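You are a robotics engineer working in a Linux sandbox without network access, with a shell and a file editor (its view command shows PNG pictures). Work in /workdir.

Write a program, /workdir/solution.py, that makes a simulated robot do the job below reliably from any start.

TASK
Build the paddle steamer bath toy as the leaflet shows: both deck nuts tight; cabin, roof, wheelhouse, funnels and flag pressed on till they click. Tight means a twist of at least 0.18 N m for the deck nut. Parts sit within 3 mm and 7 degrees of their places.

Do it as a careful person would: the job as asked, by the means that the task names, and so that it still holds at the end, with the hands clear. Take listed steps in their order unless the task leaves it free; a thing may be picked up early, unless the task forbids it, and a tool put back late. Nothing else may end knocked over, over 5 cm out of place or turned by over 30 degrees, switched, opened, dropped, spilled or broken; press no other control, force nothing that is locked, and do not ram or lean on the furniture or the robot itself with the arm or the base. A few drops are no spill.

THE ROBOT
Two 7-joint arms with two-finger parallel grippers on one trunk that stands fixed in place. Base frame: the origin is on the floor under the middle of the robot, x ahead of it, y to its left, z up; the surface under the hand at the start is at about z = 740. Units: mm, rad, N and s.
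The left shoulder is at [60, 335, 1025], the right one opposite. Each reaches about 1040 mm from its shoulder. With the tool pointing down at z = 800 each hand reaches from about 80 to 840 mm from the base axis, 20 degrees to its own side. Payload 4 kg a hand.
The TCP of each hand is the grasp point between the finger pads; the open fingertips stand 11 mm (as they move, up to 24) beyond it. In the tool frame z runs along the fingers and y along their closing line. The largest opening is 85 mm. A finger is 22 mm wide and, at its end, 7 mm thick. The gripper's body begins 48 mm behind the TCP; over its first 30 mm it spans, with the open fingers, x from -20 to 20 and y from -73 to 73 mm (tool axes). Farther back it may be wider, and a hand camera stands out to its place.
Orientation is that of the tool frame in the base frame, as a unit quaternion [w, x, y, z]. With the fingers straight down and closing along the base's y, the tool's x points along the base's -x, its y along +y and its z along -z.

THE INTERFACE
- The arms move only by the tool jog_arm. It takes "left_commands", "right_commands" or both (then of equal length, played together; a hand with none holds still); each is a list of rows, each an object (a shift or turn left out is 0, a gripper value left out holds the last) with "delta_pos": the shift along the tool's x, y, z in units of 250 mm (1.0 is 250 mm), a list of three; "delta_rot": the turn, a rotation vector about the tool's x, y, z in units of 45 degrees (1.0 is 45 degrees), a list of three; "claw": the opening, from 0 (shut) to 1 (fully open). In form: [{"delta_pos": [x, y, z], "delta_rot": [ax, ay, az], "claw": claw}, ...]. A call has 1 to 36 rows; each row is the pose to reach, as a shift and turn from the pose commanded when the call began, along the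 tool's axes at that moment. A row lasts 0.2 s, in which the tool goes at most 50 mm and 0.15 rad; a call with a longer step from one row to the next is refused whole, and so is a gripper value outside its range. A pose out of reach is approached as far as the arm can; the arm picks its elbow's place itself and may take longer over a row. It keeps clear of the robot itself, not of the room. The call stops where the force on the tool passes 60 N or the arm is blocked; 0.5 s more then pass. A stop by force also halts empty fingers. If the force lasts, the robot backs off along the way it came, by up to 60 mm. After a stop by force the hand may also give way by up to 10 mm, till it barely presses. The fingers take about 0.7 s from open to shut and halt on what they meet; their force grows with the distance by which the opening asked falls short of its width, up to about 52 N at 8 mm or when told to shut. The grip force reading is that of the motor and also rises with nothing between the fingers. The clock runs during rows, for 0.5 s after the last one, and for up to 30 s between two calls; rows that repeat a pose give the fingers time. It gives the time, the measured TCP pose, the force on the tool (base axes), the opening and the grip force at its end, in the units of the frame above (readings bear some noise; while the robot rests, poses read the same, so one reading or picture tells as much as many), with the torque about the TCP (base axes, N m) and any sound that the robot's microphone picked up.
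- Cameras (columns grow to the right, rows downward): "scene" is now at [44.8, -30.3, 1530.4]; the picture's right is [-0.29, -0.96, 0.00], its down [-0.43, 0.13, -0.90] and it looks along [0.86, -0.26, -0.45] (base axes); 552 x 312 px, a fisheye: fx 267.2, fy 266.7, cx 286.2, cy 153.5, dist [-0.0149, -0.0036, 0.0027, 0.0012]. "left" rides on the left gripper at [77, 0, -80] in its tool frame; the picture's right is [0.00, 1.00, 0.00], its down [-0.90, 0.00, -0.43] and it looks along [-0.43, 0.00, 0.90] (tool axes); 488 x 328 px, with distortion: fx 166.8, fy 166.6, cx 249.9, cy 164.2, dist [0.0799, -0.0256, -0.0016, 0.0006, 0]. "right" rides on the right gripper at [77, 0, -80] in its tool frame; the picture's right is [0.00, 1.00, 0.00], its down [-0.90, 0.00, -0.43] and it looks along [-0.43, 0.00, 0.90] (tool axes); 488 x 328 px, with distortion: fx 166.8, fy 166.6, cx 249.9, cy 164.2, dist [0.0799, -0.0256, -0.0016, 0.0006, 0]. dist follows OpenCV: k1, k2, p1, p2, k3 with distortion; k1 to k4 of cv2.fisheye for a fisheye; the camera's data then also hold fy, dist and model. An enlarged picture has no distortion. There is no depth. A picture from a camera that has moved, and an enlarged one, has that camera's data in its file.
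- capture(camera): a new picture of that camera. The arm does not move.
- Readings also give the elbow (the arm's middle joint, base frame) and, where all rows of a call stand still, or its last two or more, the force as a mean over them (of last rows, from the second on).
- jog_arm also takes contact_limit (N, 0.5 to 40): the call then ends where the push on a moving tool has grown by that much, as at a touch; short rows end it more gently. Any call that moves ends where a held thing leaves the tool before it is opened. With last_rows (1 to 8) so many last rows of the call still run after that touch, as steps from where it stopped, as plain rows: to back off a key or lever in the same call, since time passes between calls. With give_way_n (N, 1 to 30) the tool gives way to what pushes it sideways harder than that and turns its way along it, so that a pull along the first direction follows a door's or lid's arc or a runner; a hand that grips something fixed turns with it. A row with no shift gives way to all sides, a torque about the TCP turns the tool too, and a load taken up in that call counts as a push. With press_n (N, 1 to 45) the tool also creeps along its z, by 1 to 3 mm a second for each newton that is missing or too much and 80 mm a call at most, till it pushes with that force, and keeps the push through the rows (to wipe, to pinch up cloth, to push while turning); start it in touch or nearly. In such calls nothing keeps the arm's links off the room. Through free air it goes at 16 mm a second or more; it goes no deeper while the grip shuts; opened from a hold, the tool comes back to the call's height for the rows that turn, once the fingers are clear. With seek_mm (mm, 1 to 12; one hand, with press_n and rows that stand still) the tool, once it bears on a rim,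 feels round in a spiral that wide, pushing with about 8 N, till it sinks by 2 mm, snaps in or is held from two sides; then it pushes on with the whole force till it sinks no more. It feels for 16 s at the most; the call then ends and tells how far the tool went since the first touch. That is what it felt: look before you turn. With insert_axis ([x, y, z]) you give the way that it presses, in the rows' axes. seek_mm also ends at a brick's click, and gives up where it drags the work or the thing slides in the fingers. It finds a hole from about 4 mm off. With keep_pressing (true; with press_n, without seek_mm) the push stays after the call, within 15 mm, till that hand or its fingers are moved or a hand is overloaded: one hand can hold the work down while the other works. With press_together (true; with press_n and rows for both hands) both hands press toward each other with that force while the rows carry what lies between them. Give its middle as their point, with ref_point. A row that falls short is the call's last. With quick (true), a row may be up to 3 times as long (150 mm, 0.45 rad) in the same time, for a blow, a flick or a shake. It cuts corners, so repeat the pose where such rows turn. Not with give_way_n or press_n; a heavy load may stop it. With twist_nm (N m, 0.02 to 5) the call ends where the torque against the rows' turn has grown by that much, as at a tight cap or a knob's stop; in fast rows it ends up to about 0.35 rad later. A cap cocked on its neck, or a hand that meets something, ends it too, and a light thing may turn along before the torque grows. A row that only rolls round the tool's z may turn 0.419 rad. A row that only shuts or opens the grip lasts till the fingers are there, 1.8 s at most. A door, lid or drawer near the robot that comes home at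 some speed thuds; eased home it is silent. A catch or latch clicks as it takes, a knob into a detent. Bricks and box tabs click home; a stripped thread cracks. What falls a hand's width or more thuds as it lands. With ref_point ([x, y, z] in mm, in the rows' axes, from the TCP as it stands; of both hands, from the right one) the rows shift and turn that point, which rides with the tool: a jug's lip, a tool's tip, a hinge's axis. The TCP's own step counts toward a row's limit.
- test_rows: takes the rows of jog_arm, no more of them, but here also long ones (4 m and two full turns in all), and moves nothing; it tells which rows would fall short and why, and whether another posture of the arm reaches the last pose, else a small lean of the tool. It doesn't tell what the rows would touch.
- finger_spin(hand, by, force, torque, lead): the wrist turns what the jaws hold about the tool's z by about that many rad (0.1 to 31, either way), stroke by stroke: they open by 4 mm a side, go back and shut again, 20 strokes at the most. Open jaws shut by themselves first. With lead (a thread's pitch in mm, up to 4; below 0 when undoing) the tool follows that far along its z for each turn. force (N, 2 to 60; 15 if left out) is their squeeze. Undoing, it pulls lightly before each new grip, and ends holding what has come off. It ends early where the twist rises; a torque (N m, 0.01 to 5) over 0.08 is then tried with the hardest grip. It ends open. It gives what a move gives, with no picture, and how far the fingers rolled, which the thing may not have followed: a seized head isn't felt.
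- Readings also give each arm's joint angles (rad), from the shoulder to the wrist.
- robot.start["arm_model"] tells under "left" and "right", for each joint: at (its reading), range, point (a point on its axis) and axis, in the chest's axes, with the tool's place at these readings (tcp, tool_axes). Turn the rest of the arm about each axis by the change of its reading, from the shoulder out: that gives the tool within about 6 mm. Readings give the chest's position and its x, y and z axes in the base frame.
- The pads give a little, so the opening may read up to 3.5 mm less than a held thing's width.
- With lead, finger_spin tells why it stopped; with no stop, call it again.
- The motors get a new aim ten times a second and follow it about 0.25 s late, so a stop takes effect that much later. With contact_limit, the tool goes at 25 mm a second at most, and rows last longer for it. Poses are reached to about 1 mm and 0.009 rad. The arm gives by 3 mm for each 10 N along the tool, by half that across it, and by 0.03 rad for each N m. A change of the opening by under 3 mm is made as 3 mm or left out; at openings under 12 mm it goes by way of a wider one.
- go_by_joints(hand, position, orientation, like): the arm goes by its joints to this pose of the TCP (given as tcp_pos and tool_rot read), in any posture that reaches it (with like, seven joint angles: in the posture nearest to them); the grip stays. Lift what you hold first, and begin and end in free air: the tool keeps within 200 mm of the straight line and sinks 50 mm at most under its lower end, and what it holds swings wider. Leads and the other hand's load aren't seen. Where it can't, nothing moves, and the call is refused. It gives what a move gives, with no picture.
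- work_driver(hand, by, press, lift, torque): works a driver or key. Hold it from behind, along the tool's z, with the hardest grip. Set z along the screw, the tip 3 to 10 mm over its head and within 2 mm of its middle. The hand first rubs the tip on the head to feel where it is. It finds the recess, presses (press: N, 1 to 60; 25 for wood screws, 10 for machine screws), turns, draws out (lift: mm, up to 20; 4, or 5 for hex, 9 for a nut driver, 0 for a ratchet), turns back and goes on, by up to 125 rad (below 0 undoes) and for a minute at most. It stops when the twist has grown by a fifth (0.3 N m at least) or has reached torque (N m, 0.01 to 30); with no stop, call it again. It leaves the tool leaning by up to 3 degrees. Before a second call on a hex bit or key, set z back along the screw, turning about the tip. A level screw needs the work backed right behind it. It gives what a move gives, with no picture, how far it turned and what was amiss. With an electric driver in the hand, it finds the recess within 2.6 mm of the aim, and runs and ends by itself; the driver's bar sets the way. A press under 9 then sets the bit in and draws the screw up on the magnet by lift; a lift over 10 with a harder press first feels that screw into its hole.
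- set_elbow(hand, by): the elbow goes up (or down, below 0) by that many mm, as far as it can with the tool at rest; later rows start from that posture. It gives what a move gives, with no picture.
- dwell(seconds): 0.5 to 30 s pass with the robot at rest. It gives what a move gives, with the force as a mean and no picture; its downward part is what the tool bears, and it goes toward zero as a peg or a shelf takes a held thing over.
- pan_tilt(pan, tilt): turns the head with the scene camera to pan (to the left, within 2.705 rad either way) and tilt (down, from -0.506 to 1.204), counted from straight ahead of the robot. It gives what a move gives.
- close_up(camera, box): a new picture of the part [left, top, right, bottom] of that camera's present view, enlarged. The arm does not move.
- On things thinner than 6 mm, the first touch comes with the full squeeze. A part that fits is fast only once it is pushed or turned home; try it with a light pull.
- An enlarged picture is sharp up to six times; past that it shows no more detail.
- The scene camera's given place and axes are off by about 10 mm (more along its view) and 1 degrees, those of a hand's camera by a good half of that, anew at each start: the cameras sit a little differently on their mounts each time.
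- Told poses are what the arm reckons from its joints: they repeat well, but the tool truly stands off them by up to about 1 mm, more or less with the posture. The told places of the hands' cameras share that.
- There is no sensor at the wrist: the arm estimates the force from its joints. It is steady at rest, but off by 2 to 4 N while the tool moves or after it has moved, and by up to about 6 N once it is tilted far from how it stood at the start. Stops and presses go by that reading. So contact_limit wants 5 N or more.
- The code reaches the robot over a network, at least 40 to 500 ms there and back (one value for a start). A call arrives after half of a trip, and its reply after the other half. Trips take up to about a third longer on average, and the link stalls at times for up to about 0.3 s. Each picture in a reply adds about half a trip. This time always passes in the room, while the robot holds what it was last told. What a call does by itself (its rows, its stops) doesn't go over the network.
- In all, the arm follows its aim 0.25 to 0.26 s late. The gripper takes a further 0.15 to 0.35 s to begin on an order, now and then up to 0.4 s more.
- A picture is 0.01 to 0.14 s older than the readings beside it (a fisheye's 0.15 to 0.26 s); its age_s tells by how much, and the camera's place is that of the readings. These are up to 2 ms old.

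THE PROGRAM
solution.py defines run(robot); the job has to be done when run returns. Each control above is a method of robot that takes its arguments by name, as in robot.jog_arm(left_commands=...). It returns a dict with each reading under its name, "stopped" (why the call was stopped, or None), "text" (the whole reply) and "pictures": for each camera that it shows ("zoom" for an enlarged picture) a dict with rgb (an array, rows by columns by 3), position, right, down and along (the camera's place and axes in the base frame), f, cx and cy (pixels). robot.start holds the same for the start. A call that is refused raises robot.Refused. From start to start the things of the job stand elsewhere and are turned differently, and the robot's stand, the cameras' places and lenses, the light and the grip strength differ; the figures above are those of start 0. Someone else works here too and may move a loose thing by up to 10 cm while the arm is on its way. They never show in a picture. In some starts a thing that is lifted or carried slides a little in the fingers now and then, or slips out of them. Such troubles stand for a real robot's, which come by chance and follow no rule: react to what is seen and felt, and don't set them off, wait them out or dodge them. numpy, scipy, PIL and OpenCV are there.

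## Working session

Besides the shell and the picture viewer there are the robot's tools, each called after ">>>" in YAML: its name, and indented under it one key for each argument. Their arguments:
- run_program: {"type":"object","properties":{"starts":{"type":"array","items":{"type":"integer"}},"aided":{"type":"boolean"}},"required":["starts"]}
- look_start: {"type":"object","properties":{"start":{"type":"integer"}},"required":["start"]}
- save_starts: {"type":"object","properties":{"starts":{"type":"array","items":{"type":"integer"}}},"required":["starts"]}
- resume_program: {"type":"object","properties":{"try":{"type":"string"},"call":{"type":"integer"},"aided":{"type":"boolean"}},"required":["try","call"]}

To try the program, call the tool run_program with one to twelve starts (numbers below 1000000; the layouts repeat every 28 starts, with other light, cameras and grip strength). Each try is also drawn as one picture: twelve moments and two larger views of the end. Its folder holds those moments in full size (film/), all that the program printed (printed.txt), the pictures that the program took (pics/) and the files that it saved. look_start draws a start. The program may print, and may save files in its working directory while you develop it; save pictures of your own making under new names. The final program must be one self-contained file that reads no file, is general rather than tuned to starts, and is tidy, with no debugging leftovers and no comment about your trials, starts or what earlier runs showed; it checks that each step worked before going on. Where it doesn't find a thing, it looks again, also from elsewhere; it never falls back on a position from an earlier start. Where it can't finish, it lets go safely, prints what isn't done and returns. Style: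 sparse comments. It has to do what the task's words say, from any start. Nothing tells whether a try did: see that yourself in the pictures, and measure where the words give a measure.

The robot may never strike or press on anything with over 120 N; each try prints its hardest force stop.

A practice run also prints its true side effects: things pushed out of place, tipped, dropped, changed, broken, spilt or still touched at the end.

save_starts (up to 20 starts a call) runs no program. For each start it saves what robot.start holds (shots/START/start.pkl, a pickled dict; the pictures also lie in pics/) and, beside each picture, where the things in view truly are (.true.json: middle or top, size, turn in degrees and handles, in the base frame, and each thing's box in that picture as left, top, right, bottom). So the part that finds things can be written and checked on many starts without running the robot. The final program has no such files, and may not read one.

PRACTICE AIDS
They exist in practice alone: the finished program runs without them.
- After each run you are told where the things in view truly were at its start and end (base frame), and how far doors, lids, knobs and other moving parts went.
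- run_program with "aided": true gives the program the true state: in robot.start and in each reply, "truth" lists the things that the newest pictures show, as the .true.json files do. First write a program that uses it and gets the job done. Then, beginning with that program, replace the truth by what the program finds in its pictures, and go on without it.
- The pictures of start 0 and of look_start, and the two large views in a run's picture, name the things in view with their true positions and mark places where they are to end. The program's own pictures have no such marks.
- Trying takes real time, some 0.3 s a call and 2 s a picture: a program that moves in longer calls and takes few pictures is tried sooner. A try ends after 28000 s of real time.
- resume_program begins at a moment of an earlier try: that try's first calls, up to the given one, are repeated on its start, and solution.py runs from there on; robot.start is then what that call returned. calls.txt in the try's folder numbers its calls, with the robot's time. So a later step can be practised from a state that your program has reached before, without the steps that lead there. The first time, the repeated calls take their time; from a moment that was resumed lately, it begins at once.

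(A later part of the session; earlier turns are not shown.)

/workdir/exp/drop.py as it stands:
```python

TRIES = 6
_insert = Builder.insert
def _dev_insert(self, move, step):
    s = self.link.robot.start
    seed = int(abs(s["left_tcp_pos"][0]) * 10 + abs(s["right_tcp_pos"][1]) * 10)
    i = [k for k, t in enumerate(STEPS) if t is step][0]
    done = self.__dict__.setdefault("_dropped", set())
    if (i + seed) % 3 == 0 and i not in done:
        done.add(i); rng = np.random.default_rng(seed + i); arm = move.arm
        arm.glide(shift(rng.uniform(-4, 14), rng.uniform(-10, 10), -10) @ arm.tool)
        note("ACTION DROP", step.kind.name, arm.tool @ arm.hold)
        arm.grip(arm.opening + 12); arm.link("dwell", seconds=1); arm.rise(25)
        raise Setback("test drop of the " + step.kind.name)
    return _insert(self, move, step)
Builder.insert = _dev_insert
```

>>> run_program:
  starts: [199,140,141,146,148,149,157,162]

```text
start 199: the program ran to its end; ended at 1710 s after 716 calls; force stops 6, the hardest at 79 N; side effects: steamer bridge is still touched; steamer funnel is still touched; picture: runs/030_start199/film.png
truly, at the start (base frame, mm): steamer hull middle [698.0, 144.0, 770.0], turned -56.0 degrees; ballast block middle [577.0, 367.0, 757.0], turned -90.0 degrees; paddle wheel axle middle [713.0, 394.0, 773.0], turned -89.0 degrees; steamer deck middle [665.0, 505.0, 754.0], turned 1.0 degrees; steamer mast middle [725.0, -298.0, 793.0], turned -90.0 degrees; lookout basket middle [630.0, -53.0, 747.0], turned 115.0 degrees; steamer rudder middle [560.0, -294.0, 751.0], turned 58.0 degrees; deck nut middle [577.0, -128.0, 752.0], turned -90.0 degrees; deck nut middle [582.0, -207.0, 752.0], turned 93.0 degrees; steamer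 cabin middle [775.0, -220.0, 762.0], turned 84.0 degrees; cabin roof middle [705.0, -158.0, 754.0], turned -90.0 degrees; steamer wheelhouse middle [979.0, -176.0, 753.0], turned 46.0 degrees; steamer funnel middle [722.0, -59.0, 751.0], turned 108.0 degrees; steamer funnel middle [631.0, -253.0, 755.0], turned -146.0 degrees; mast flag middle [678.0, -252.0, 748.0], turned -19.0 degrees; green toy tray middle [685.0, -210.0, 760.0], turned -90.0 degrees
truly, at the end (base frame, mm): steamer hull middle [705.0, -49.0, 770.0], turned -153.0 degrees; ballast block middle [732.0, -35.0, 758.0], turned -153.0 degrees; paddle wheel axle middle [685.0, -59.0, 773.0], turned -153.0 degrees; steamer deck middle [713.0, -46.0, 792.0], turned -153.0 degrees; steamer mast middle [753.0, -336.0, 793.0], turned -81.0 degrees; lookout basket middle [671.0, -126.0, 747.0], turned 115.0 degrees; steamer rudder middle [590.0, -357.0, 751.0], turned 64.0 degrees; deck nut middle [621.0, -92.0, 795.0], turned 122.0 degrees; deck nut middle [776.0, -12.0, 795.0], turned -38.0 degrees; steamer cabin middle [700.0, -52.0, 805.0], turned -153.0 degrees; cabin roof middle [700.0, -52.0, 828.0], turned -153.0 degrees; steamer wheelhouse middle [729.0, -37.0, 841.0], turned 28.0 degrees; steamer funnel middle [739.0, -58.0, 865.0], turned 107.0 degrees; steamer funnel middle [698.0, -53.0, 850.0], turned 132.0 degrees; mast flag middle [699.0, -297.0, 748.0], turned -10.0 degrees; green toy tray middle [699.0, -255.0, 760.0], turned -81.0 degrees
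Trying again: test drop of the deck
Trying again: test drop of the cabin
Trying again: the fingers missed the wheelhouse
Trying again: test drop of the funnel
Trying again: the right arm has met something
Trying again: the right arm stopped in row 8 (right hand): the force on the tool passed its limit at 79 N (the readings are from after the stop); the commanded pose is now the measured one
Stopped: the right arm stopped in row 7 (right hand): the force on the tool passed its limit at 71 N (the readings are from after the stop); the commanded pose is now the measured one. Not done: funnel, funnel, mast, lookout basket, flag, rudder, last check of the catches.
Trying again: the right arm stopped in row 7 (right hand): the force on the tool passed its limit at 68 N (the readings are from after the stop); the commanded pose is now the measured one
Trying again: the right arm stopped in row 6 (right hand): the force on the tool passed its limit at 68 N (the readings are from after the stop); the commanded pose is now the measured one
Trying again: the right arm stopped in row 6 (right hand): the force on the tool passed its limit at 68 N (the readings are from after the stop); the commanded pose is now the measured one
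The hands are not clear: the right arm stopped in row 6 (right hand): the force on the tool passed its limit at 66 N (the readings are from after the stop); the commanded pose is now the measured one.

start 140: the program ran to its end; ended at 423 s after 139 calls; force stops 0; side effects: none; picture: runs/030_start140/film.png
truly, at the start (base frame, mm): steamer hull middle [652.0, -35.0, 770.0], turned -9.0 degrees; ballast block middle [588.0, 243.0, 757.0], turned -79.0 degrees; paddle wheel axle middle [714.0, 277.0, 773.0], turned -80.0 degrees; steamer deck middle [699.0, 376.0, 754.0], turned 1.0 degrees; steamer mast middle [716.0, -401.0, 793.0], turned -90.0 degrees; lookout basket middle [568.0, -347.0, 751.0], turned -90.0 degrees; steamer rudder middle [669.0, -397.0, 749.0], turned -59.0 degrees; deck nut middle [588.0, -175.0, 748.0], turned 135.0 degrees; deck nut middle [568.0, -289.0, 752.0], turned -90.0 degrees; steamer cabin middle [945.0, -292.0, 758.0], turned 25.0 degrees; cabin roof middle [731.0, -298.0, 754.0], turned -22.0 degrees; steamer wheelhouse middle [789.0, -382.0, 757.0], turned -76.0 degrees; steamer funnel middle [727.0, -213.0, 755.0], turned -87.0 degrees; steamer funnel middle [699.0, -157.0, 751.0], turned 75.0 degrees; mast flag middle [633.0, -305.0, 748.0], turned 173.0 degrees; grey toy tray middle [700.0, 324.0, 745.0], turned -89.0 degrees
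truly, at the end (base frame, mm): steamer hull middle [606.0, 26.0, 770.0], turned -120.0 degrees; ballast block middle [618.0, 55.0, 763.0], turned -120.0 degrees; paddle wheel axle middle [714.0, 277.0, 773.0], turned -80.0 degrees; steamer deck middle [699.0, 376.0, 754.0], turned 1.0 degrees; steamer mast middle [716.0, -401.0, 793.0], turned -90.0 degrees; lookout basket middle [568.0, -347.0, 751.0], turned -90.0 degrees; steamer rudder middle [669.0, -397.0, 749.0], turned -59.0 degrees; deck nut middle [588.0, -175.0, 748.0], turned 135.0 degrees; deck nut middle [568.0, -289.0, 752.0], turned -90.0 degrees; steamer cabin middle [945.0, -292.0, 758.0], turned 25.0 degrees; cabin roof middle [731.0, -298.0, 754.0], turned -22.0 degrees; steamer wheelhouse middle [789.0, -382.0, 757.0], turned -76.0 degrees; steamer funnel middle [727.0, -213.0, 755.0], turned -87.0 degrees; steamer funnel middle [699.0, -157.0, 751.0], turned 75.0 degrees; mast flag middle [633.0, -305.0, 748.0], turned 173.0 degrees
Trying again: test drop of the ballast block
Trying again: the ballast block is not where it was
Trying again: the ballast block is not where it was
Stopped: the ballast block is not where it was. Not done: ballast block, paddle wheel axle, deck, deck nut, deck nut, cabin, cabin roof, wheelhouse, funnel, funnel, mast, lookout basket, flag, rudder, last check of the catches.

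start 141: the program ran to its end; ended at 2095 s after 943 calls; force stops 0; side effects: none; picture: runs/030_start141/film.png
truly, at the start (base frame, mm): steamer hull middle [713.0, 73.0, 770.0], turned 123.0 degrees; ballast block middle [578.0, 348.0, 757.0], turned -93.0 degrees; paddle wheel axle middle [726.0, 339.0, 773.0], turned -93.0 degrees; steamer deck middle [685.0, 453.0, 754.0], turned -3.0 degrees; steamer mast middle [725.0, -348.0, 793.0], turned -90.0 degrees; lookout basket middle [577.0, -294.0, 751.0], turned -90.0 degrees; steamer rudder middle [598.0, -346.0, 771.0], turned 0.0 degrees; deck nut middle [571.0, -159.0, 752.0], turned 6.0 degrees; deck nut middle [577.0, -236.0, 752.0], turned -90.0 degrees; steamer cabin middle [788.0, -208.0, 762.0], turned -90.0 degrees; cabin roof middle [705.0, -208.0, 754.0], turned -90.0 degrees; steamer wheelhouse middle [891.0, -191.0, 753.0], turned -22.0 degrees; steamer funnel middle [720.0, -290.0, 755.0], turned -14.0 degrees; steamer funnel middle [706.0, -128.0, 751.0], turned 90.0 degrees; mast flag middle [630.0, -255.0, 748.0], turned 171.0 degrees; green toy tray middle [685.0, -260.0, 760.0], turned -90.0 degrees
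truly, at the end (base frame, mm): steamer hull middle [598.0, 80.0, 770.0], turned -93.0 degrees; ballast block middle [599.0, 111.0, 758.0], turned 87.0 degrees; paddle wheel axle middle [596.0, 59.0, 773.0], turned -93.0 degrees; steamer deck middle [599.0, 89.0, 792.0], turned -93.0 degrees; steamer mast middle [605.0, 201.0, 836.0], turned -49.0 degrees; lookout basket middle [605.0, 201.0, 854.0], turned 83.0 degrees; steamer rudder middle [590.0, -72.0, 771.0], turned -92.0 degrees; deck nut middle [593.0, -14.0, 795.0], turned -25.0 degrees; deck nut middle [602.0, 160.0, 795.0], turned -170.0 degrees; steamer cabin middle [598.0, 74.0, 805.0], turned -93.0 degrees; cabin roof middle [598.0, 74.0, 828.0], turned -93.0 degrees; steamer wheelhouse middle [600.0, 107.0, 841.0], turned 87.0 degrees; steamer funnel middle [596.0, 40.0, 850.0], turned -177.0 degrees; steamer funnel middle [598.0, 72.0, 850.0], turned 178.0 degrees; mast flag middle [604.0, 191.0, 880.0], turned -93.0 degrees
Trying again: test drop of the deck
Trying again: test drop of the cabin
Trying again: test drop of the funnel
Trying again: test drop of the lookout basket
The steamer is built.

start 146: the program ran to its end; ended at 1418 s after 610 calls; force stops 0; side effects: none; picture: runs/030_start146/film.png
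truly, at the start (base frame, mm): steamer hull middle [673.0, 36.0, 770.0], turned 139.0 degrees; ballast block middle [576.0, 270.0, 757.0], turned -33.0 degrees; paddle wheel axle middle [700.0, 282.0, 773.0], turned -91.0 degrees; steamer deck middle [656.0, 395.0, 754.0], turned -1.0 degrees; steamer mast middle [714.0, -405.0, 793.0], turned -92.0 degrees; lookout basket middle [603.0, -217.0, 751.0], turned 68.0 degrees; steamer rudder middle [661.0, -401.0, 749.0], turned -158.0 degrees; deck nut middle [595.0, -290.0, 752.0], turned 172.0 degrees; deck nut middle [575.0, -141.0, 748.0], turned -142.0 degrees; steamer cabin middle [782.0, -267.0, 762.0], turned -92.0 degrees; cabin roof middle [699.0, -264.0, 754.0], turned -92.0 degrees; steamer wheelhouse middle [868.0, -277.0, 753.0], turned -78.0 degrees; steamer funnel middle [658.0, -161.0, 751.0], turned 92.0 degrees; steamer funnel middle [750.0, -373.0, 755.0], turned 16.0 degrees; mast flag middle [716.0, -361.0, 748.0], turned -88.0 degrees; grey toy tray middle [656.0, 343.0, 745.0], turned -91.0 degrees
truly, at the end (base frame, mm): steamer hull middle [608.0, 70.0, 770.0], turned -123.0 degrees; ballast block middle [624.0, 96.0, 758.0], turned 57.0 degrees; paddle wheel axle middle [595.0, 52.0, 773.0], turned -123.0 degrees; steamer deck middle [612.0, 76.0, 792.0], turned -123.0 degrees; steamer mast middle [714.0, -405.0, 793.0], turned -92.0 degrees; lookout basket middle [603.0, -217.0, 751.0], turned 68.0 degrees; steamer rudder middle [661.0, -401.0, 749.0], turned -158.0 degrees; deck nut middle [557.0, -9.0, 795.0], turned -178.0 degrees; deck nut middle [651.0, 137.0, 795.0], turned -60.0 degrees; steamer cabin middle [604.0, 64.0, 805.0], turned -123.0 degrees; cabin roof middle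 [604.0, 64.0, 828.0], turned -123.0 degrees; steamer wheelhouse middle [827.0, 155.0, 753.0], turned -83.0 degrees; steamer funnel middle [658.0, -161.0, 751.0], turned 92.0 degrees; steamer funnel middle [750.0, -373.0, 755.0], turned 16.0 degrees; mast flag middle [716.0, -361.0, 748.0], turned -88.0 degrees
Trying again: test drop of the paddle wheel axle
Trying again: the left arm stopped in row 5 (left hand): the held thing left the tool; the commanded pose is now the measured one
Trying again: test drop of the deck nut
Trying again: test drop of the wheelhouse
Trying again: there is no clear way to the wheelhouse
Trying again: there is no clear way to the wheelhouse
Stopped: there is no clear way to the wheelhouse. Not done: wheelhouse, funnel, funnel, mast, lookout basket, flag, rudder, last check of the catches.

start 148: the program ran to its end; ended at 2043 s after 999 calls; force stops 0; side effects: none; picture: runs/030_start148/film.png
truly, at the start (base frame, mm): steamer hull middle [674.0, -4.0, 770.0], turned 168.0 degrees; ballast block middle [568.0, 174.0, 753.0], turned -63.0 degrees; paddle wheel axle middle [745.0, 217.0, 771.0], turned 164.0 degrees; steamer deck middle [684.0, 382.0, 754.0], turned 0.0 degrees; steamer mast middle [721.0, -398.0, 793.0], turned -91.0 degrees; lookout basket middle [592.0, -343.0, 751.0], turned 72.0 degrees; steamer rudder middle [675.0, -399.0, 749.0], turned 135.0 degrees; deck nut middle [589.0, -135.0, 748.0], turned -26.0 degrees; deck nut middle [581.0, -210.0, 752.0], turned 112.0 degrees; steamer cabin middle [880.0, -299.0, 758.0], turned -81.0 degrees; cabin roof middle [704.0, -258.0, 754.0], turned -91.0 degrees; steamer wheelhouse middle [783.0, -285.0, 757.0], turned 108.0 degrees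; steamer funnel middle [645.0, -240.0, 755.0], turned 14.0 degrees; steamer funnel middle [712.0, -343.0, 755.0], turned -110.0 degrees; mast flag middle [673.0, -344.0, 748.0], turned 81.0 degrees; grey toy tray middle [685.0, 331.0, 745.0], turned -90.0 degrees
truly, at the end (base frame, mm): steamer hull middle [646.0, 22.0, 770.0], turned -94.0 degrees; ballast block middle [649.0, 53.0, 758.0], turned 86.0 degrees; paddle wheel axle middle [645.0, 0.0, 773.0], turned -94.0 degrees; steamer deck middle [647.0, 30.0, 792.0], turned -94.0 degrees; steamer mast middle [655.0, 141.0, 836.0], turned -83.0 degrees; lookout basket middle [655.0, 141.0, 854.0], turned -37.0 degrees; steamer rudder middle [636.0, -130.0, 771.0], turned -93.0 degrees; deck nut middle [651.0, 102.0, 795.0], turned 101.0 degrees; deck nut middle [640.0, -71.0, 795.0], turned 105.0 degrees; steamer cabin middle [646.0, 15.0, 805.0], turned 86.0 degrees; cabin roof middle [646.0, 15.0, 828.0], turned -94.0 degrees; steamer wheelhouse middle [648.0, 48.0, 841.0], turned 86.0 degrees; steamer funnel middle [644.0, -19.0, 850.0], turned -169.0 degrees; steamer funnel middle [646.0, 13.0, 850.0], turned 176.0 degrees; mast flag middle [654.0, 131.0, 880.0], turned -94.0 degrees
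Trying again: test drop of the paddle wheel axle
Trying again: test drop of the deck nut
Trying again: test drop of the wheelhouse
Trying again: test drop of the mast
Trying again: test drop of the rudder
The steamer is built.

start 149: the program ran to its end; ended at 1878 s after 860 calls; force stops 0; side effects: none; picture: runs/030_start149/film.png
truly, at the start (base frame, mm): steamer hull middle [694.0, -88.0, 770.0], turned 172.0 degrees; ballast block middle [612.0, 232.0, 757.0], turned 101.0 degrees; paddle wheel axle middle [694.0, 192.0, 771.0], turned -176.0 degrees; steamer deck middle [681.0, 331.0, 754.0], turned 3.0 degrees; steamer mast middle [725.0, -448.0, 793.0], turned -90.0 degrees; lookout basket middle [566.0, -409.0, 751.0], turned -168.0 degrees; steamer rudder middle [598.0, -446.0, 771.0], turned 0.0 degrees; deck nut middle [595.0, -296.0, 752.0], turned 88.0 degrees; deck nut middle [669.0, -440.0, 752.0], turned 164.0 degrees; steamer cabin middle [883.0, -316.0, 758.0], turned 97.0 degrees; cabin roof middle [705.0, -308.0, 754.0], turned -90.0 degrees; steamer wheelhouse middle [804.0, -395.0, 757.0], turned -123.0 degrees; steamer funnel middle [703.0, -214.0, 751.0], turned -114.0 degrees; steamer funnel middle [733.0, -400.0, 755.0], turned 119.0 degrees; mast flag middle [653.0, -320.0, 748.0], turned -100.0 degrees; grey toy tray middle [684.0, 279.0, 745.0], turned -87.0 degrees
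truly, at the end (base frame, mm): steamer hull middle [597.0, -43.0, 770.0], turned -87.0 degrees; ballast block middle [596.0, -12.0, 758.0], turned -87.0 degrees; paddle wheel axle middle [598.0, -65.0, 773.0], turned -87.0 degrees; steamer deck middle [598.0, -35.0, 792.0], turned -87.0 degrees; steamer mast middle [722.0, -446.0, 793.0], turned -90.0 degrees; lookout basket middle [561.0, -409.0, 751.0], turned -168.0 degrees; steamer rudder middle [595.0, -445.0, 771.0], turned 0.0 degrees; deck nut middle [602.0, -137.0, 795.0], turned 179.0 degrees; deck nut middle [594.0, 37.0, 795.0], turned 121.0 degrees; steamer cabin middle [598.0, -50.0, 805.0], turned 93.0 degrees; cabin roof middle [598.0, -50.0, 828.0], turned -87.0 degrees; steamer wheelhouse middle [597.0, -17.0, 841.0], turned -87.0 degrees; steamer funnel middle [598.0, -52.0, 850.0], turned -162.0 degrees; steamer funnel middle [600.0, -84.0, 850.0], turned -69.0 degrees; mast flag middle [647.0, -320.0, 748.0], turned -99.0 degrees
Trying again: test drop of the ballast block
Trying again: test drop of the deck nut
Trying again: test drop of the cabin roof
Trying again: test drop of the funnel
Trying again: go_by_joints was refused: it found no way there; nothing moved
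Trying again: go_by_joints was refused: it found no way there; nothing moved
Trying again: go_by_joints was refused: it found no way there; nothing moved
Stopped: go_by_joints was refused: it found no way there; nothing moved. Not done: mast, lookout basket, flag, rudder, last check of the catches.

start 157: the program ran to its end; ended at 2132 s after 1020 calls; force stops 0; side effects: none; picture: runs/030_start157/film.png
truly, at the start (base frame, mm): steamer hull middle [665.0, -96.0, 770.0], turned 158.0 degrees; ballast block middle [648.0, 68.0, 753.0], turned -145.0 degrees; paddle wheel axle middle [739.0, 187.0, 773.0], turned -88.0 degrees; steamer deck middle [688.0, 297.0, 754.0], turned 2.0 degrees; steamer mast middle [725.0, -498.0, 793.0], turned -90.0 degrees; lookout basket middle [588.0, -423.0, 751.0], turned -36.0 degrees; steamer rudder middle [604.0, -476.0, 749.0], turned -56.0 degrees; deck nut middle [682.0, -505.0, 752.0], turned 5.0 degrees; deck nut middle [568.0, -356.0, 752.0], turned -74.0 degrees; steamer cabin middle [788.0, -358.0, 762.0], turned -90.0 degrees; cabin roof middle [694.0, -412.0, 754.0], turned -50.0 degrees; steamer wheelhouse middle [867.0, -373.0, 753.0], turned -11.0 degrees; steamer funnel middle [648.0, -324.0, 755.0], turned -75.0 degrees; steamer funnel middle [618.0, -273.0, 751.0], turned 78.0 degrees; mast flag middle [614.0, -377.0, 748.0], turned 116.0 degrees; green toy tray middle [685.0, -410.0, 760.0], turned -90.0 degrees
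truly, at the end (base frame, mm): steamer hull middle [563.0, -54.0, 770.0], turned -92.0 degrees; ballast block middle [565.0, -24.0, 758.0], turned -92.0 degrees; paddle wheel axle middle [562.0, -76.0, 773.0], turned -92.0 degrees; steamer deck middle [564.0, -47.0, 792.0], turned -92.0 degrees; steamer mast middle [568.0, 64.0, 836.0], turned 5.0 degrees; lookout basket middle [568.0, 64.0, 854.0], turned -120.0 degrees; steamer rudder middle [558.0, -207.0, 771.0], turned -92.0 degrees; deck nut middle [566.0, 25.0, 795.0], turned -178.0 degrees; deck nut middle [560.0, -148.0, 795.0], turned -10.0 degrees; steamer cabin middle [563.0, -62.0, 805.0], turned 88.0 degrees; cabin roof middle [563.0, -62.0, 828.0], turned -92.0 degrees; steamer wheelhouse middle [564.0, -29.0, 841.0], turned 88.0 degrees; steamer funnel middle [561.0, -96.0, 850.0], turned 138.0 degrees; steamer funnel middle [563.0, -64.0, 850.0], turned 177.0 degrees; mast flag middle [568.0, 54.0, 880.0], turned -92.0 degrees
Trying again: test drop of the deck
Trying again: test drop of the cabin
Trying again: test drop of the funnel
Trying again: test drop of the lookout basket
The steamer is built.

start 162: the program ran to its end; ended at 2039 s after 866 calls; force stops 0; side effects: steamer funnel on the floor; picture: runs/030_start162/film.png
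truly, at the start (base frame, mm): steamer hull middle [718.0, 66.0, 770.0], turned 9.0 degrees; ballast block middle [641.0, 319.0, 757.0], turned -8.0 degrees; paddle wheel axle middle [769.0, 331.0, 773.0], turned -93.0 degrees; steamer deck middle [728.0, 445.0, 754.0], turned -3.0 degrees; steamer mast middle [775.0, -348.0, 793.0], turned -90.0 degrees; lookout basket middle [659.0, -275.0, 751.0], turned -132.0 degrees; steamer rudder middle [620.0, -321.0, 749.0], turned -86.0 degrees; deck nut middle [636.0, -88.0, 748.0], turned 168.0 degrees; deck nut middle [640.0, -223.0, 752.0], turned -29.0 degrees; steamer cabin middle [838.0, -208.0, 762.0], turned -90.0 degrees; cabin roof middle [755.0, -208.0, 754.0], turned -90.0 degrees; steamer wheelhouse middle [843.0, -320.0, 757.0], turned -90.0 degrees; steamer funnel middle [685.0, -178.0, 766.0], turned -90.0 degrees; steamer funnel middle [718.0, -110.0, 751.0], turned -79.0 degrees; mast flag middle [710.0, -313.0, 748.0], turned 149.0 degrees; green toy tray middle [735.0, -260.0, 760.0], turned -90.0 degrees
truly, at the end (base frame, mm): steamer hull middle [668.0, 109.0, 770.0], turned -122.0 degrees; ballast block middle [684.0, 135.0, 758.0], turned -122.0 degrees; paddle wheel axle middle [656.0, 90.0, 773.0], turned -122.0 degrees; steamer deck middle [673.0, 115.0, 792.0], turned -122.0 degrees; steamer mast middle [786.0, -347.0, 793.0], turned -91.0 degrees; lookout basket middle [672.0, -272.0, 751.0], turned -133.0 degrees; steamer rudder middle [632.0, -317.0, 749.0], turned -87.0 degrees; deck nut middle [710.0, 177.0, 795.0], turned 150.0 degrees; deck nut middle [619.0, 29.0, 795.0], turned -103.0 degrees; steamer cabin middle [665.0, 103.0, 805.0], turned 58.0 degrees; cabin roof middle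 [665.0, 103.0, 828.0], turned -122.0 degrees; steamer wheelhouse middle [682.0, 131.0, 841.0], turned -122.0 degrees; steamer funnel middle [321.0, 201.0, 11.0], turned 167.0 degrees; steamer funnel middle [664.0, 101.0, 850.0], turned 134.0 degrees; mast flag middle [722.0, -311.0, 748.0], turned 148.0 degrees
Trying again: test drop of the deck
Trying again: test drop of the cabin
Trying again: test drop of the funnel
Trying again: the funnel is nowhere to be seen
Trying again: the funnel is nowhere to be seen
Trying again: the funnel is nowhere to be seen
Stopped: the funnel is nowhere to be seen. Not done: funnel, mast, lookout basket, flag, rudder, last check of the catches.
```

```bash
cd /workdir; for r in runs/030*; do echo "== $r"; grep "DROP\|FALLEN\|!!\|Error" $r/log.txt | grep -v "test drop" | cut -c1-120; done
```

```text
== runs/030_start140
#57 ACTION DROP ballast block <617.3 55.9 787.6 h 60.3 0.2 -136.1>
#82 FALLEN ballast block 0.68 0.95 <619.5 49.8 769.8 h 61.2 96.0 150.9>
!! Trying again: the ballast block is not where it was
#113 FALLEN ballast block 0.66 0.97 <622.6 56.2 771.8 h 59.8 95.6 150.2>
!! Trying again: the ballast block is not where it was
#141 FALLEN ballast block 0.65 0.97 <622.7 56.2 770.4 h 59.8 95.4 150.1>
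!! Stopped: the ballast block is not where it was. Not done: ballast block, paddle wheel axle, deck, deck nut, deck nut,
== runs/030_start141
#121 ACTION DROP deck <596.9 89.6 819.5 h -89.9 0.4 -138.2>
#151 FALLEN deck 0.94 1.00 <598.1 90.4 800.1 h -89.4 0.5 106.5>
#252 ACTION DROP cabin <604.1 74.9 819.4 h 87.6 0.3 63.5>
#264 FALLEN cabin 0.68 1.00 <604.7 75.9 793.4 h 89.0 11.8 3.4>
#354 ACTION DROP funnel <605.8 73.4 859.1 h 87.8 0.5 160.5>
#393 FALLEN funnel
#396 FALLEN funnel 0.18 1.00 <574.7 -48.3 818.2 h 99.8 92.9 -1.2>
#468 ACTION DROP lookout basket <616.8 197.6 896.0 h -18.1 0.7 -21.7>
#468 FALLEN lookout basket
#483 FALLEN lookout basket 0.85 1.00 <746.7 132.8 754.1 h -171.8 154.6 18.0>
!! The steamer is built.
== runs/030_start146
#87 ACTION DROP paddle wheel axle <596.0 50.8 821.3 h 59.6 90.2 150.4>
#101 FALLEN paddle wheel axle 0.77 0.84 <595.2 51.4 773.2 h 63.7 89.7 149.8>
!! Trying again: the left arm stopped in row 5 (left hand): the held thing left the tool; the commanded pose is now the 
#153 FALLEN deck 0.76 0.99 <654.9 395.3 743.5 r -0.1 -0.3 -1.1>
#220 ACTION DROP deck nut <642.0 131.5 820.0 h -91.1 0.2 -32.1>
#247 FALLEN deck nut 0.81 1.00 <639.0 118.5 800.6 h 133.9 90.2 -117.2>
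#361 ACTION DROP wheelhouse <629.2 85.0 856.7 h 56.3 0.2 132.5>
#373 FALLEN wheelhouse 0.35 1.00 <623.6 16.1 834.7 h 146.7 40.7 80.1>
#379 FALLEN wheelhouse 0.36 1.00 <539.0 99.0 827.8 h -123.3 91.1 -33.6>
!! Trying again: there is no clear way to the wheelhouse
!! Trying again: there is no clear way to the wheelhouse
!! Stopped: there is no clear way to the wheelhouse. Not done: wheelhouse, funnel, funnel, mast, lookout basket, flag, r
== runs/030_start148
#77 ACTION DROP paddle wheel axle <642.9 -7.8 820.7 h 91.1 89.7 180.0>
#94 FALLEN paddle wheel axle 0.76 0.99 <627.0 2.4 791.1 h 7.6 69.4 3.2>
#190 ACTION DROP deck nut <656.2 93.4 819.9 h -151.3 0.4 62.8>
#221 FALLEN deck nut 0.88 1.00 <655.2 94.8 794.8 h 20.7 29.5 -36.6>
#331 ACTION DROP wheelhouse <646.2 48.0 857.0 h -94.0 0.2 22.1>
#347 FALLEN wheelhouse 0.62 1.00 <648.7 46.1 830.1 h 85.6 1.7 -111.0>
#461 ACTION DROP mast <658.8 141.8 825.2 h -18.9 0.5 -110.2>
#486 FALLEN mast 0.80 1.00 <657.0 142.2 798.7 h 32.0 19.9 -129.6>
#592 ACTION DROP rudder <645.8 -110.9 827.3 h 176.2 0.1 -83.6>
#614 FALLEN rudder 0.94 1.00 <585.8 -165.8 748.9 h 149.3 91.3 -120.4>
!! The steamer is built.
== runs/030_start149
#55 ACTION DROP ballast block <600.5 -14.7 787.6 h 90.3 0.3 28.2>
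#74 FALLEN ballast block 0.75 1.00 <598.0 -8.0 763.8 h 91.2 7.5 80.2>
#181 ACTION DROP deck nut <614.6 -127.2 820.8 h -103.4 0.1 89.5>
#239 FALLEN deck nut 0.89 1.00 <647.9 -133.0 788.3 r 0.5 -0.7 4.9>
#326 ACTION DROP cabin roof <597.9 -59.7 842.6 h -87.0 0.3 166.4>
#344 FALLEN cabin roof 0.83 1.00 <601.1 -61.9 820.5 h -87.9 3.7 -81.3>
#438 ACTION DROP funnel <610.7 -91.0 859.1 h 92.2 0.8 90.8>
#438 FALLEN funnel
#443 FALLEN funnel 0.21 1.00 <588.5 -173.2 850.2 h -25.2 64.5 -16.1>
!! Trying again: go_by_joints was refused: it found no way there; nothing moved
!! Trying again: go_by_joints was refused: it found no way there; nothing moved
!! Trying again: go_by_joints was refused: it found no way there; nothing moved
!! Stopped: go_by_joints was refused: it found no way there; nothing moved. Not done: mast, lookout basket, flag, rudder
== runs/030_start157
#125 ACTION DROP deck <569.9 -57.1 820.7 h -90.2 0.2 -162.8>
#156 FALLEN deck 0.93 0.96 <560.9 -55.4 798.8 h -90.2 22.5 178.7>
#306 ACTION DROP cabin <562.2 -55.5 819.5 h -91.6 0.3 60.5>
#330 FALLEN cabin 0.63 1.00 <564.4 -54.4 793.8 h 88.1 6.0 102.2>
#431 ACTION DROP funnel <570.9 -71.2 858.7 h 88.2 0.0 175.0>
#472 FALLEN funnel
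#480 FALLEN funnel 0.70 0.40 <671.6 -193.4 832.2 h -6.0 115.2 -161.7>
#568 ACTION DROP lookout basket <565.0 72.1 894.5 h 27.9 0.1 -112.7>
#586 FALLEN lookout basket 0.87 1.00 <516.7 133.1 740.1 r -0.1 3.5 10.0>
!! The steamer is built.
== runs/030_start162
#102 ACTION DROP deck <673.0 114.8 820.6 h -120.3 0.3 -96.0>
#131 FALLEN deck 0.97 0.89 <664.0 115.6 794.4 h -119.5 4.7 -120.7>
#249 ACTION DROP cabin <658.8 107.2 819.6 h -122.5 0.3 -38.6>
#274 FALLEN cabin 0.85 1.00 <659.9 105.7 798.3 h 58.3 13.5 130.1>
#392 ACTION DROP funnel <665.4 107.0 858.7 h 43.4 0.1 5.0>
#422 FALLEN funnel
#422 FALLEN funnel
!! Trying again: the funnel is nowhere to be seen
#422 FALLEN funnel
#422 FALLEN funnel
!! Trying again: the funnel is nowhere to be seen
#422 FALLEN funnel
#422 FALLEN funnel
!! Trying again: the funnel is nowhere to be seen
#422 FALLEN funnel
#422 FALLEN funnel
!! Stopped: the funnel is nowhere to be seen. Not done: funnel, mast, lookout basket, flag, rudder, last check of the ca
== runs/030_start199
#99 ACTION DROP deck <584.9 131.9 820.6 h -105.0 0.2 -128.4>
#122 FALLEN deck 0.66 0.97 <585.9 131.6 799.1 h -104.5 0.7 42.5>
#246 ACTION DROP cabin <576.5 118.0 818.8 h 73.2 0.4 90.5>
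#267 FALLEN cabin 0.69 1.00 <567.9 118.9 822.2 h -107.3 165.6 -27.1>
!! Trying again: the fingers missed the wheelhouse
#451 ACTION DROP funnel <578.4 115.2 858.0 h 58.5 0.3 67.4>
!! Trying again: the right arm has met something
!! Trying again: the right arm stopped in row 8 (right hand): the force on the tool passed its limit at 79 N (the readin
!! Stopped: the right arm stopped in row 7 (right hand): the force on the tool passed its limit at 71 N (the readings ar
!! Trying again: the right arm stopped in row 7 (right hand): the force on the tool passed its limit at 68 N (the readin
!! Trying again: the right arm stopped in row 6 (right hand): the force on the tool passed its limit at 68 N (the readin
!! Trying again: the right arm stopped in row 6 (right hand): the force on the tool passed its limit at 68 N (the readin
!! The hands are not clear: the right arm stopped in row 6 (right hand): the force on the tool passed its limit at 66 N 
```

```bash
cd /workdir && ls && wc -l src/*.py && ls runs | tail -20
```

```text
an1.py
build.py
cal1.pkl
cal1.py
cal2.py
cal3.pkl
cal3.py
cal4.py
dr.py
ed.py
exp
lg.sh
lib.py
mos.py
one.sh
pf.py
pics
rect.py
rs.py
runs
shape.json
shapes.py
shots
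showlog.py
sm.sh
solution.py
src
src_025
src_029
st.py
start0
t1.py
t2.py
t3.py
t_area.py
t_col.py
t_crop.py
t_d2.py
t_dbg.py
t_hold.py
t_map.py
t_map2.py
t_mem.py
t_plan.py
t_refit.py
t_survey.py
t_z.py
tab.py
tp.sh
ts.sh
vf.py
zs.py
   226 src/a_geom.py
   232 src/b_parts.py
   341 src/c_vision.py
   233 src/d_robot.py
   219 src/e_plan.py
   409 src/f_work.py
   272 src/g_build.py
    88 src/z_dev.py
  2020 total
028_start164
028_start165
028_start166
028_start167
029_start152
029_start163
029_start172
029_start174
029_start175
029_start179
029_start199
029_start89
030_start140
030_start141
030_start146
030_start148
030_start149
030_start157
030_start162
030_start199
```

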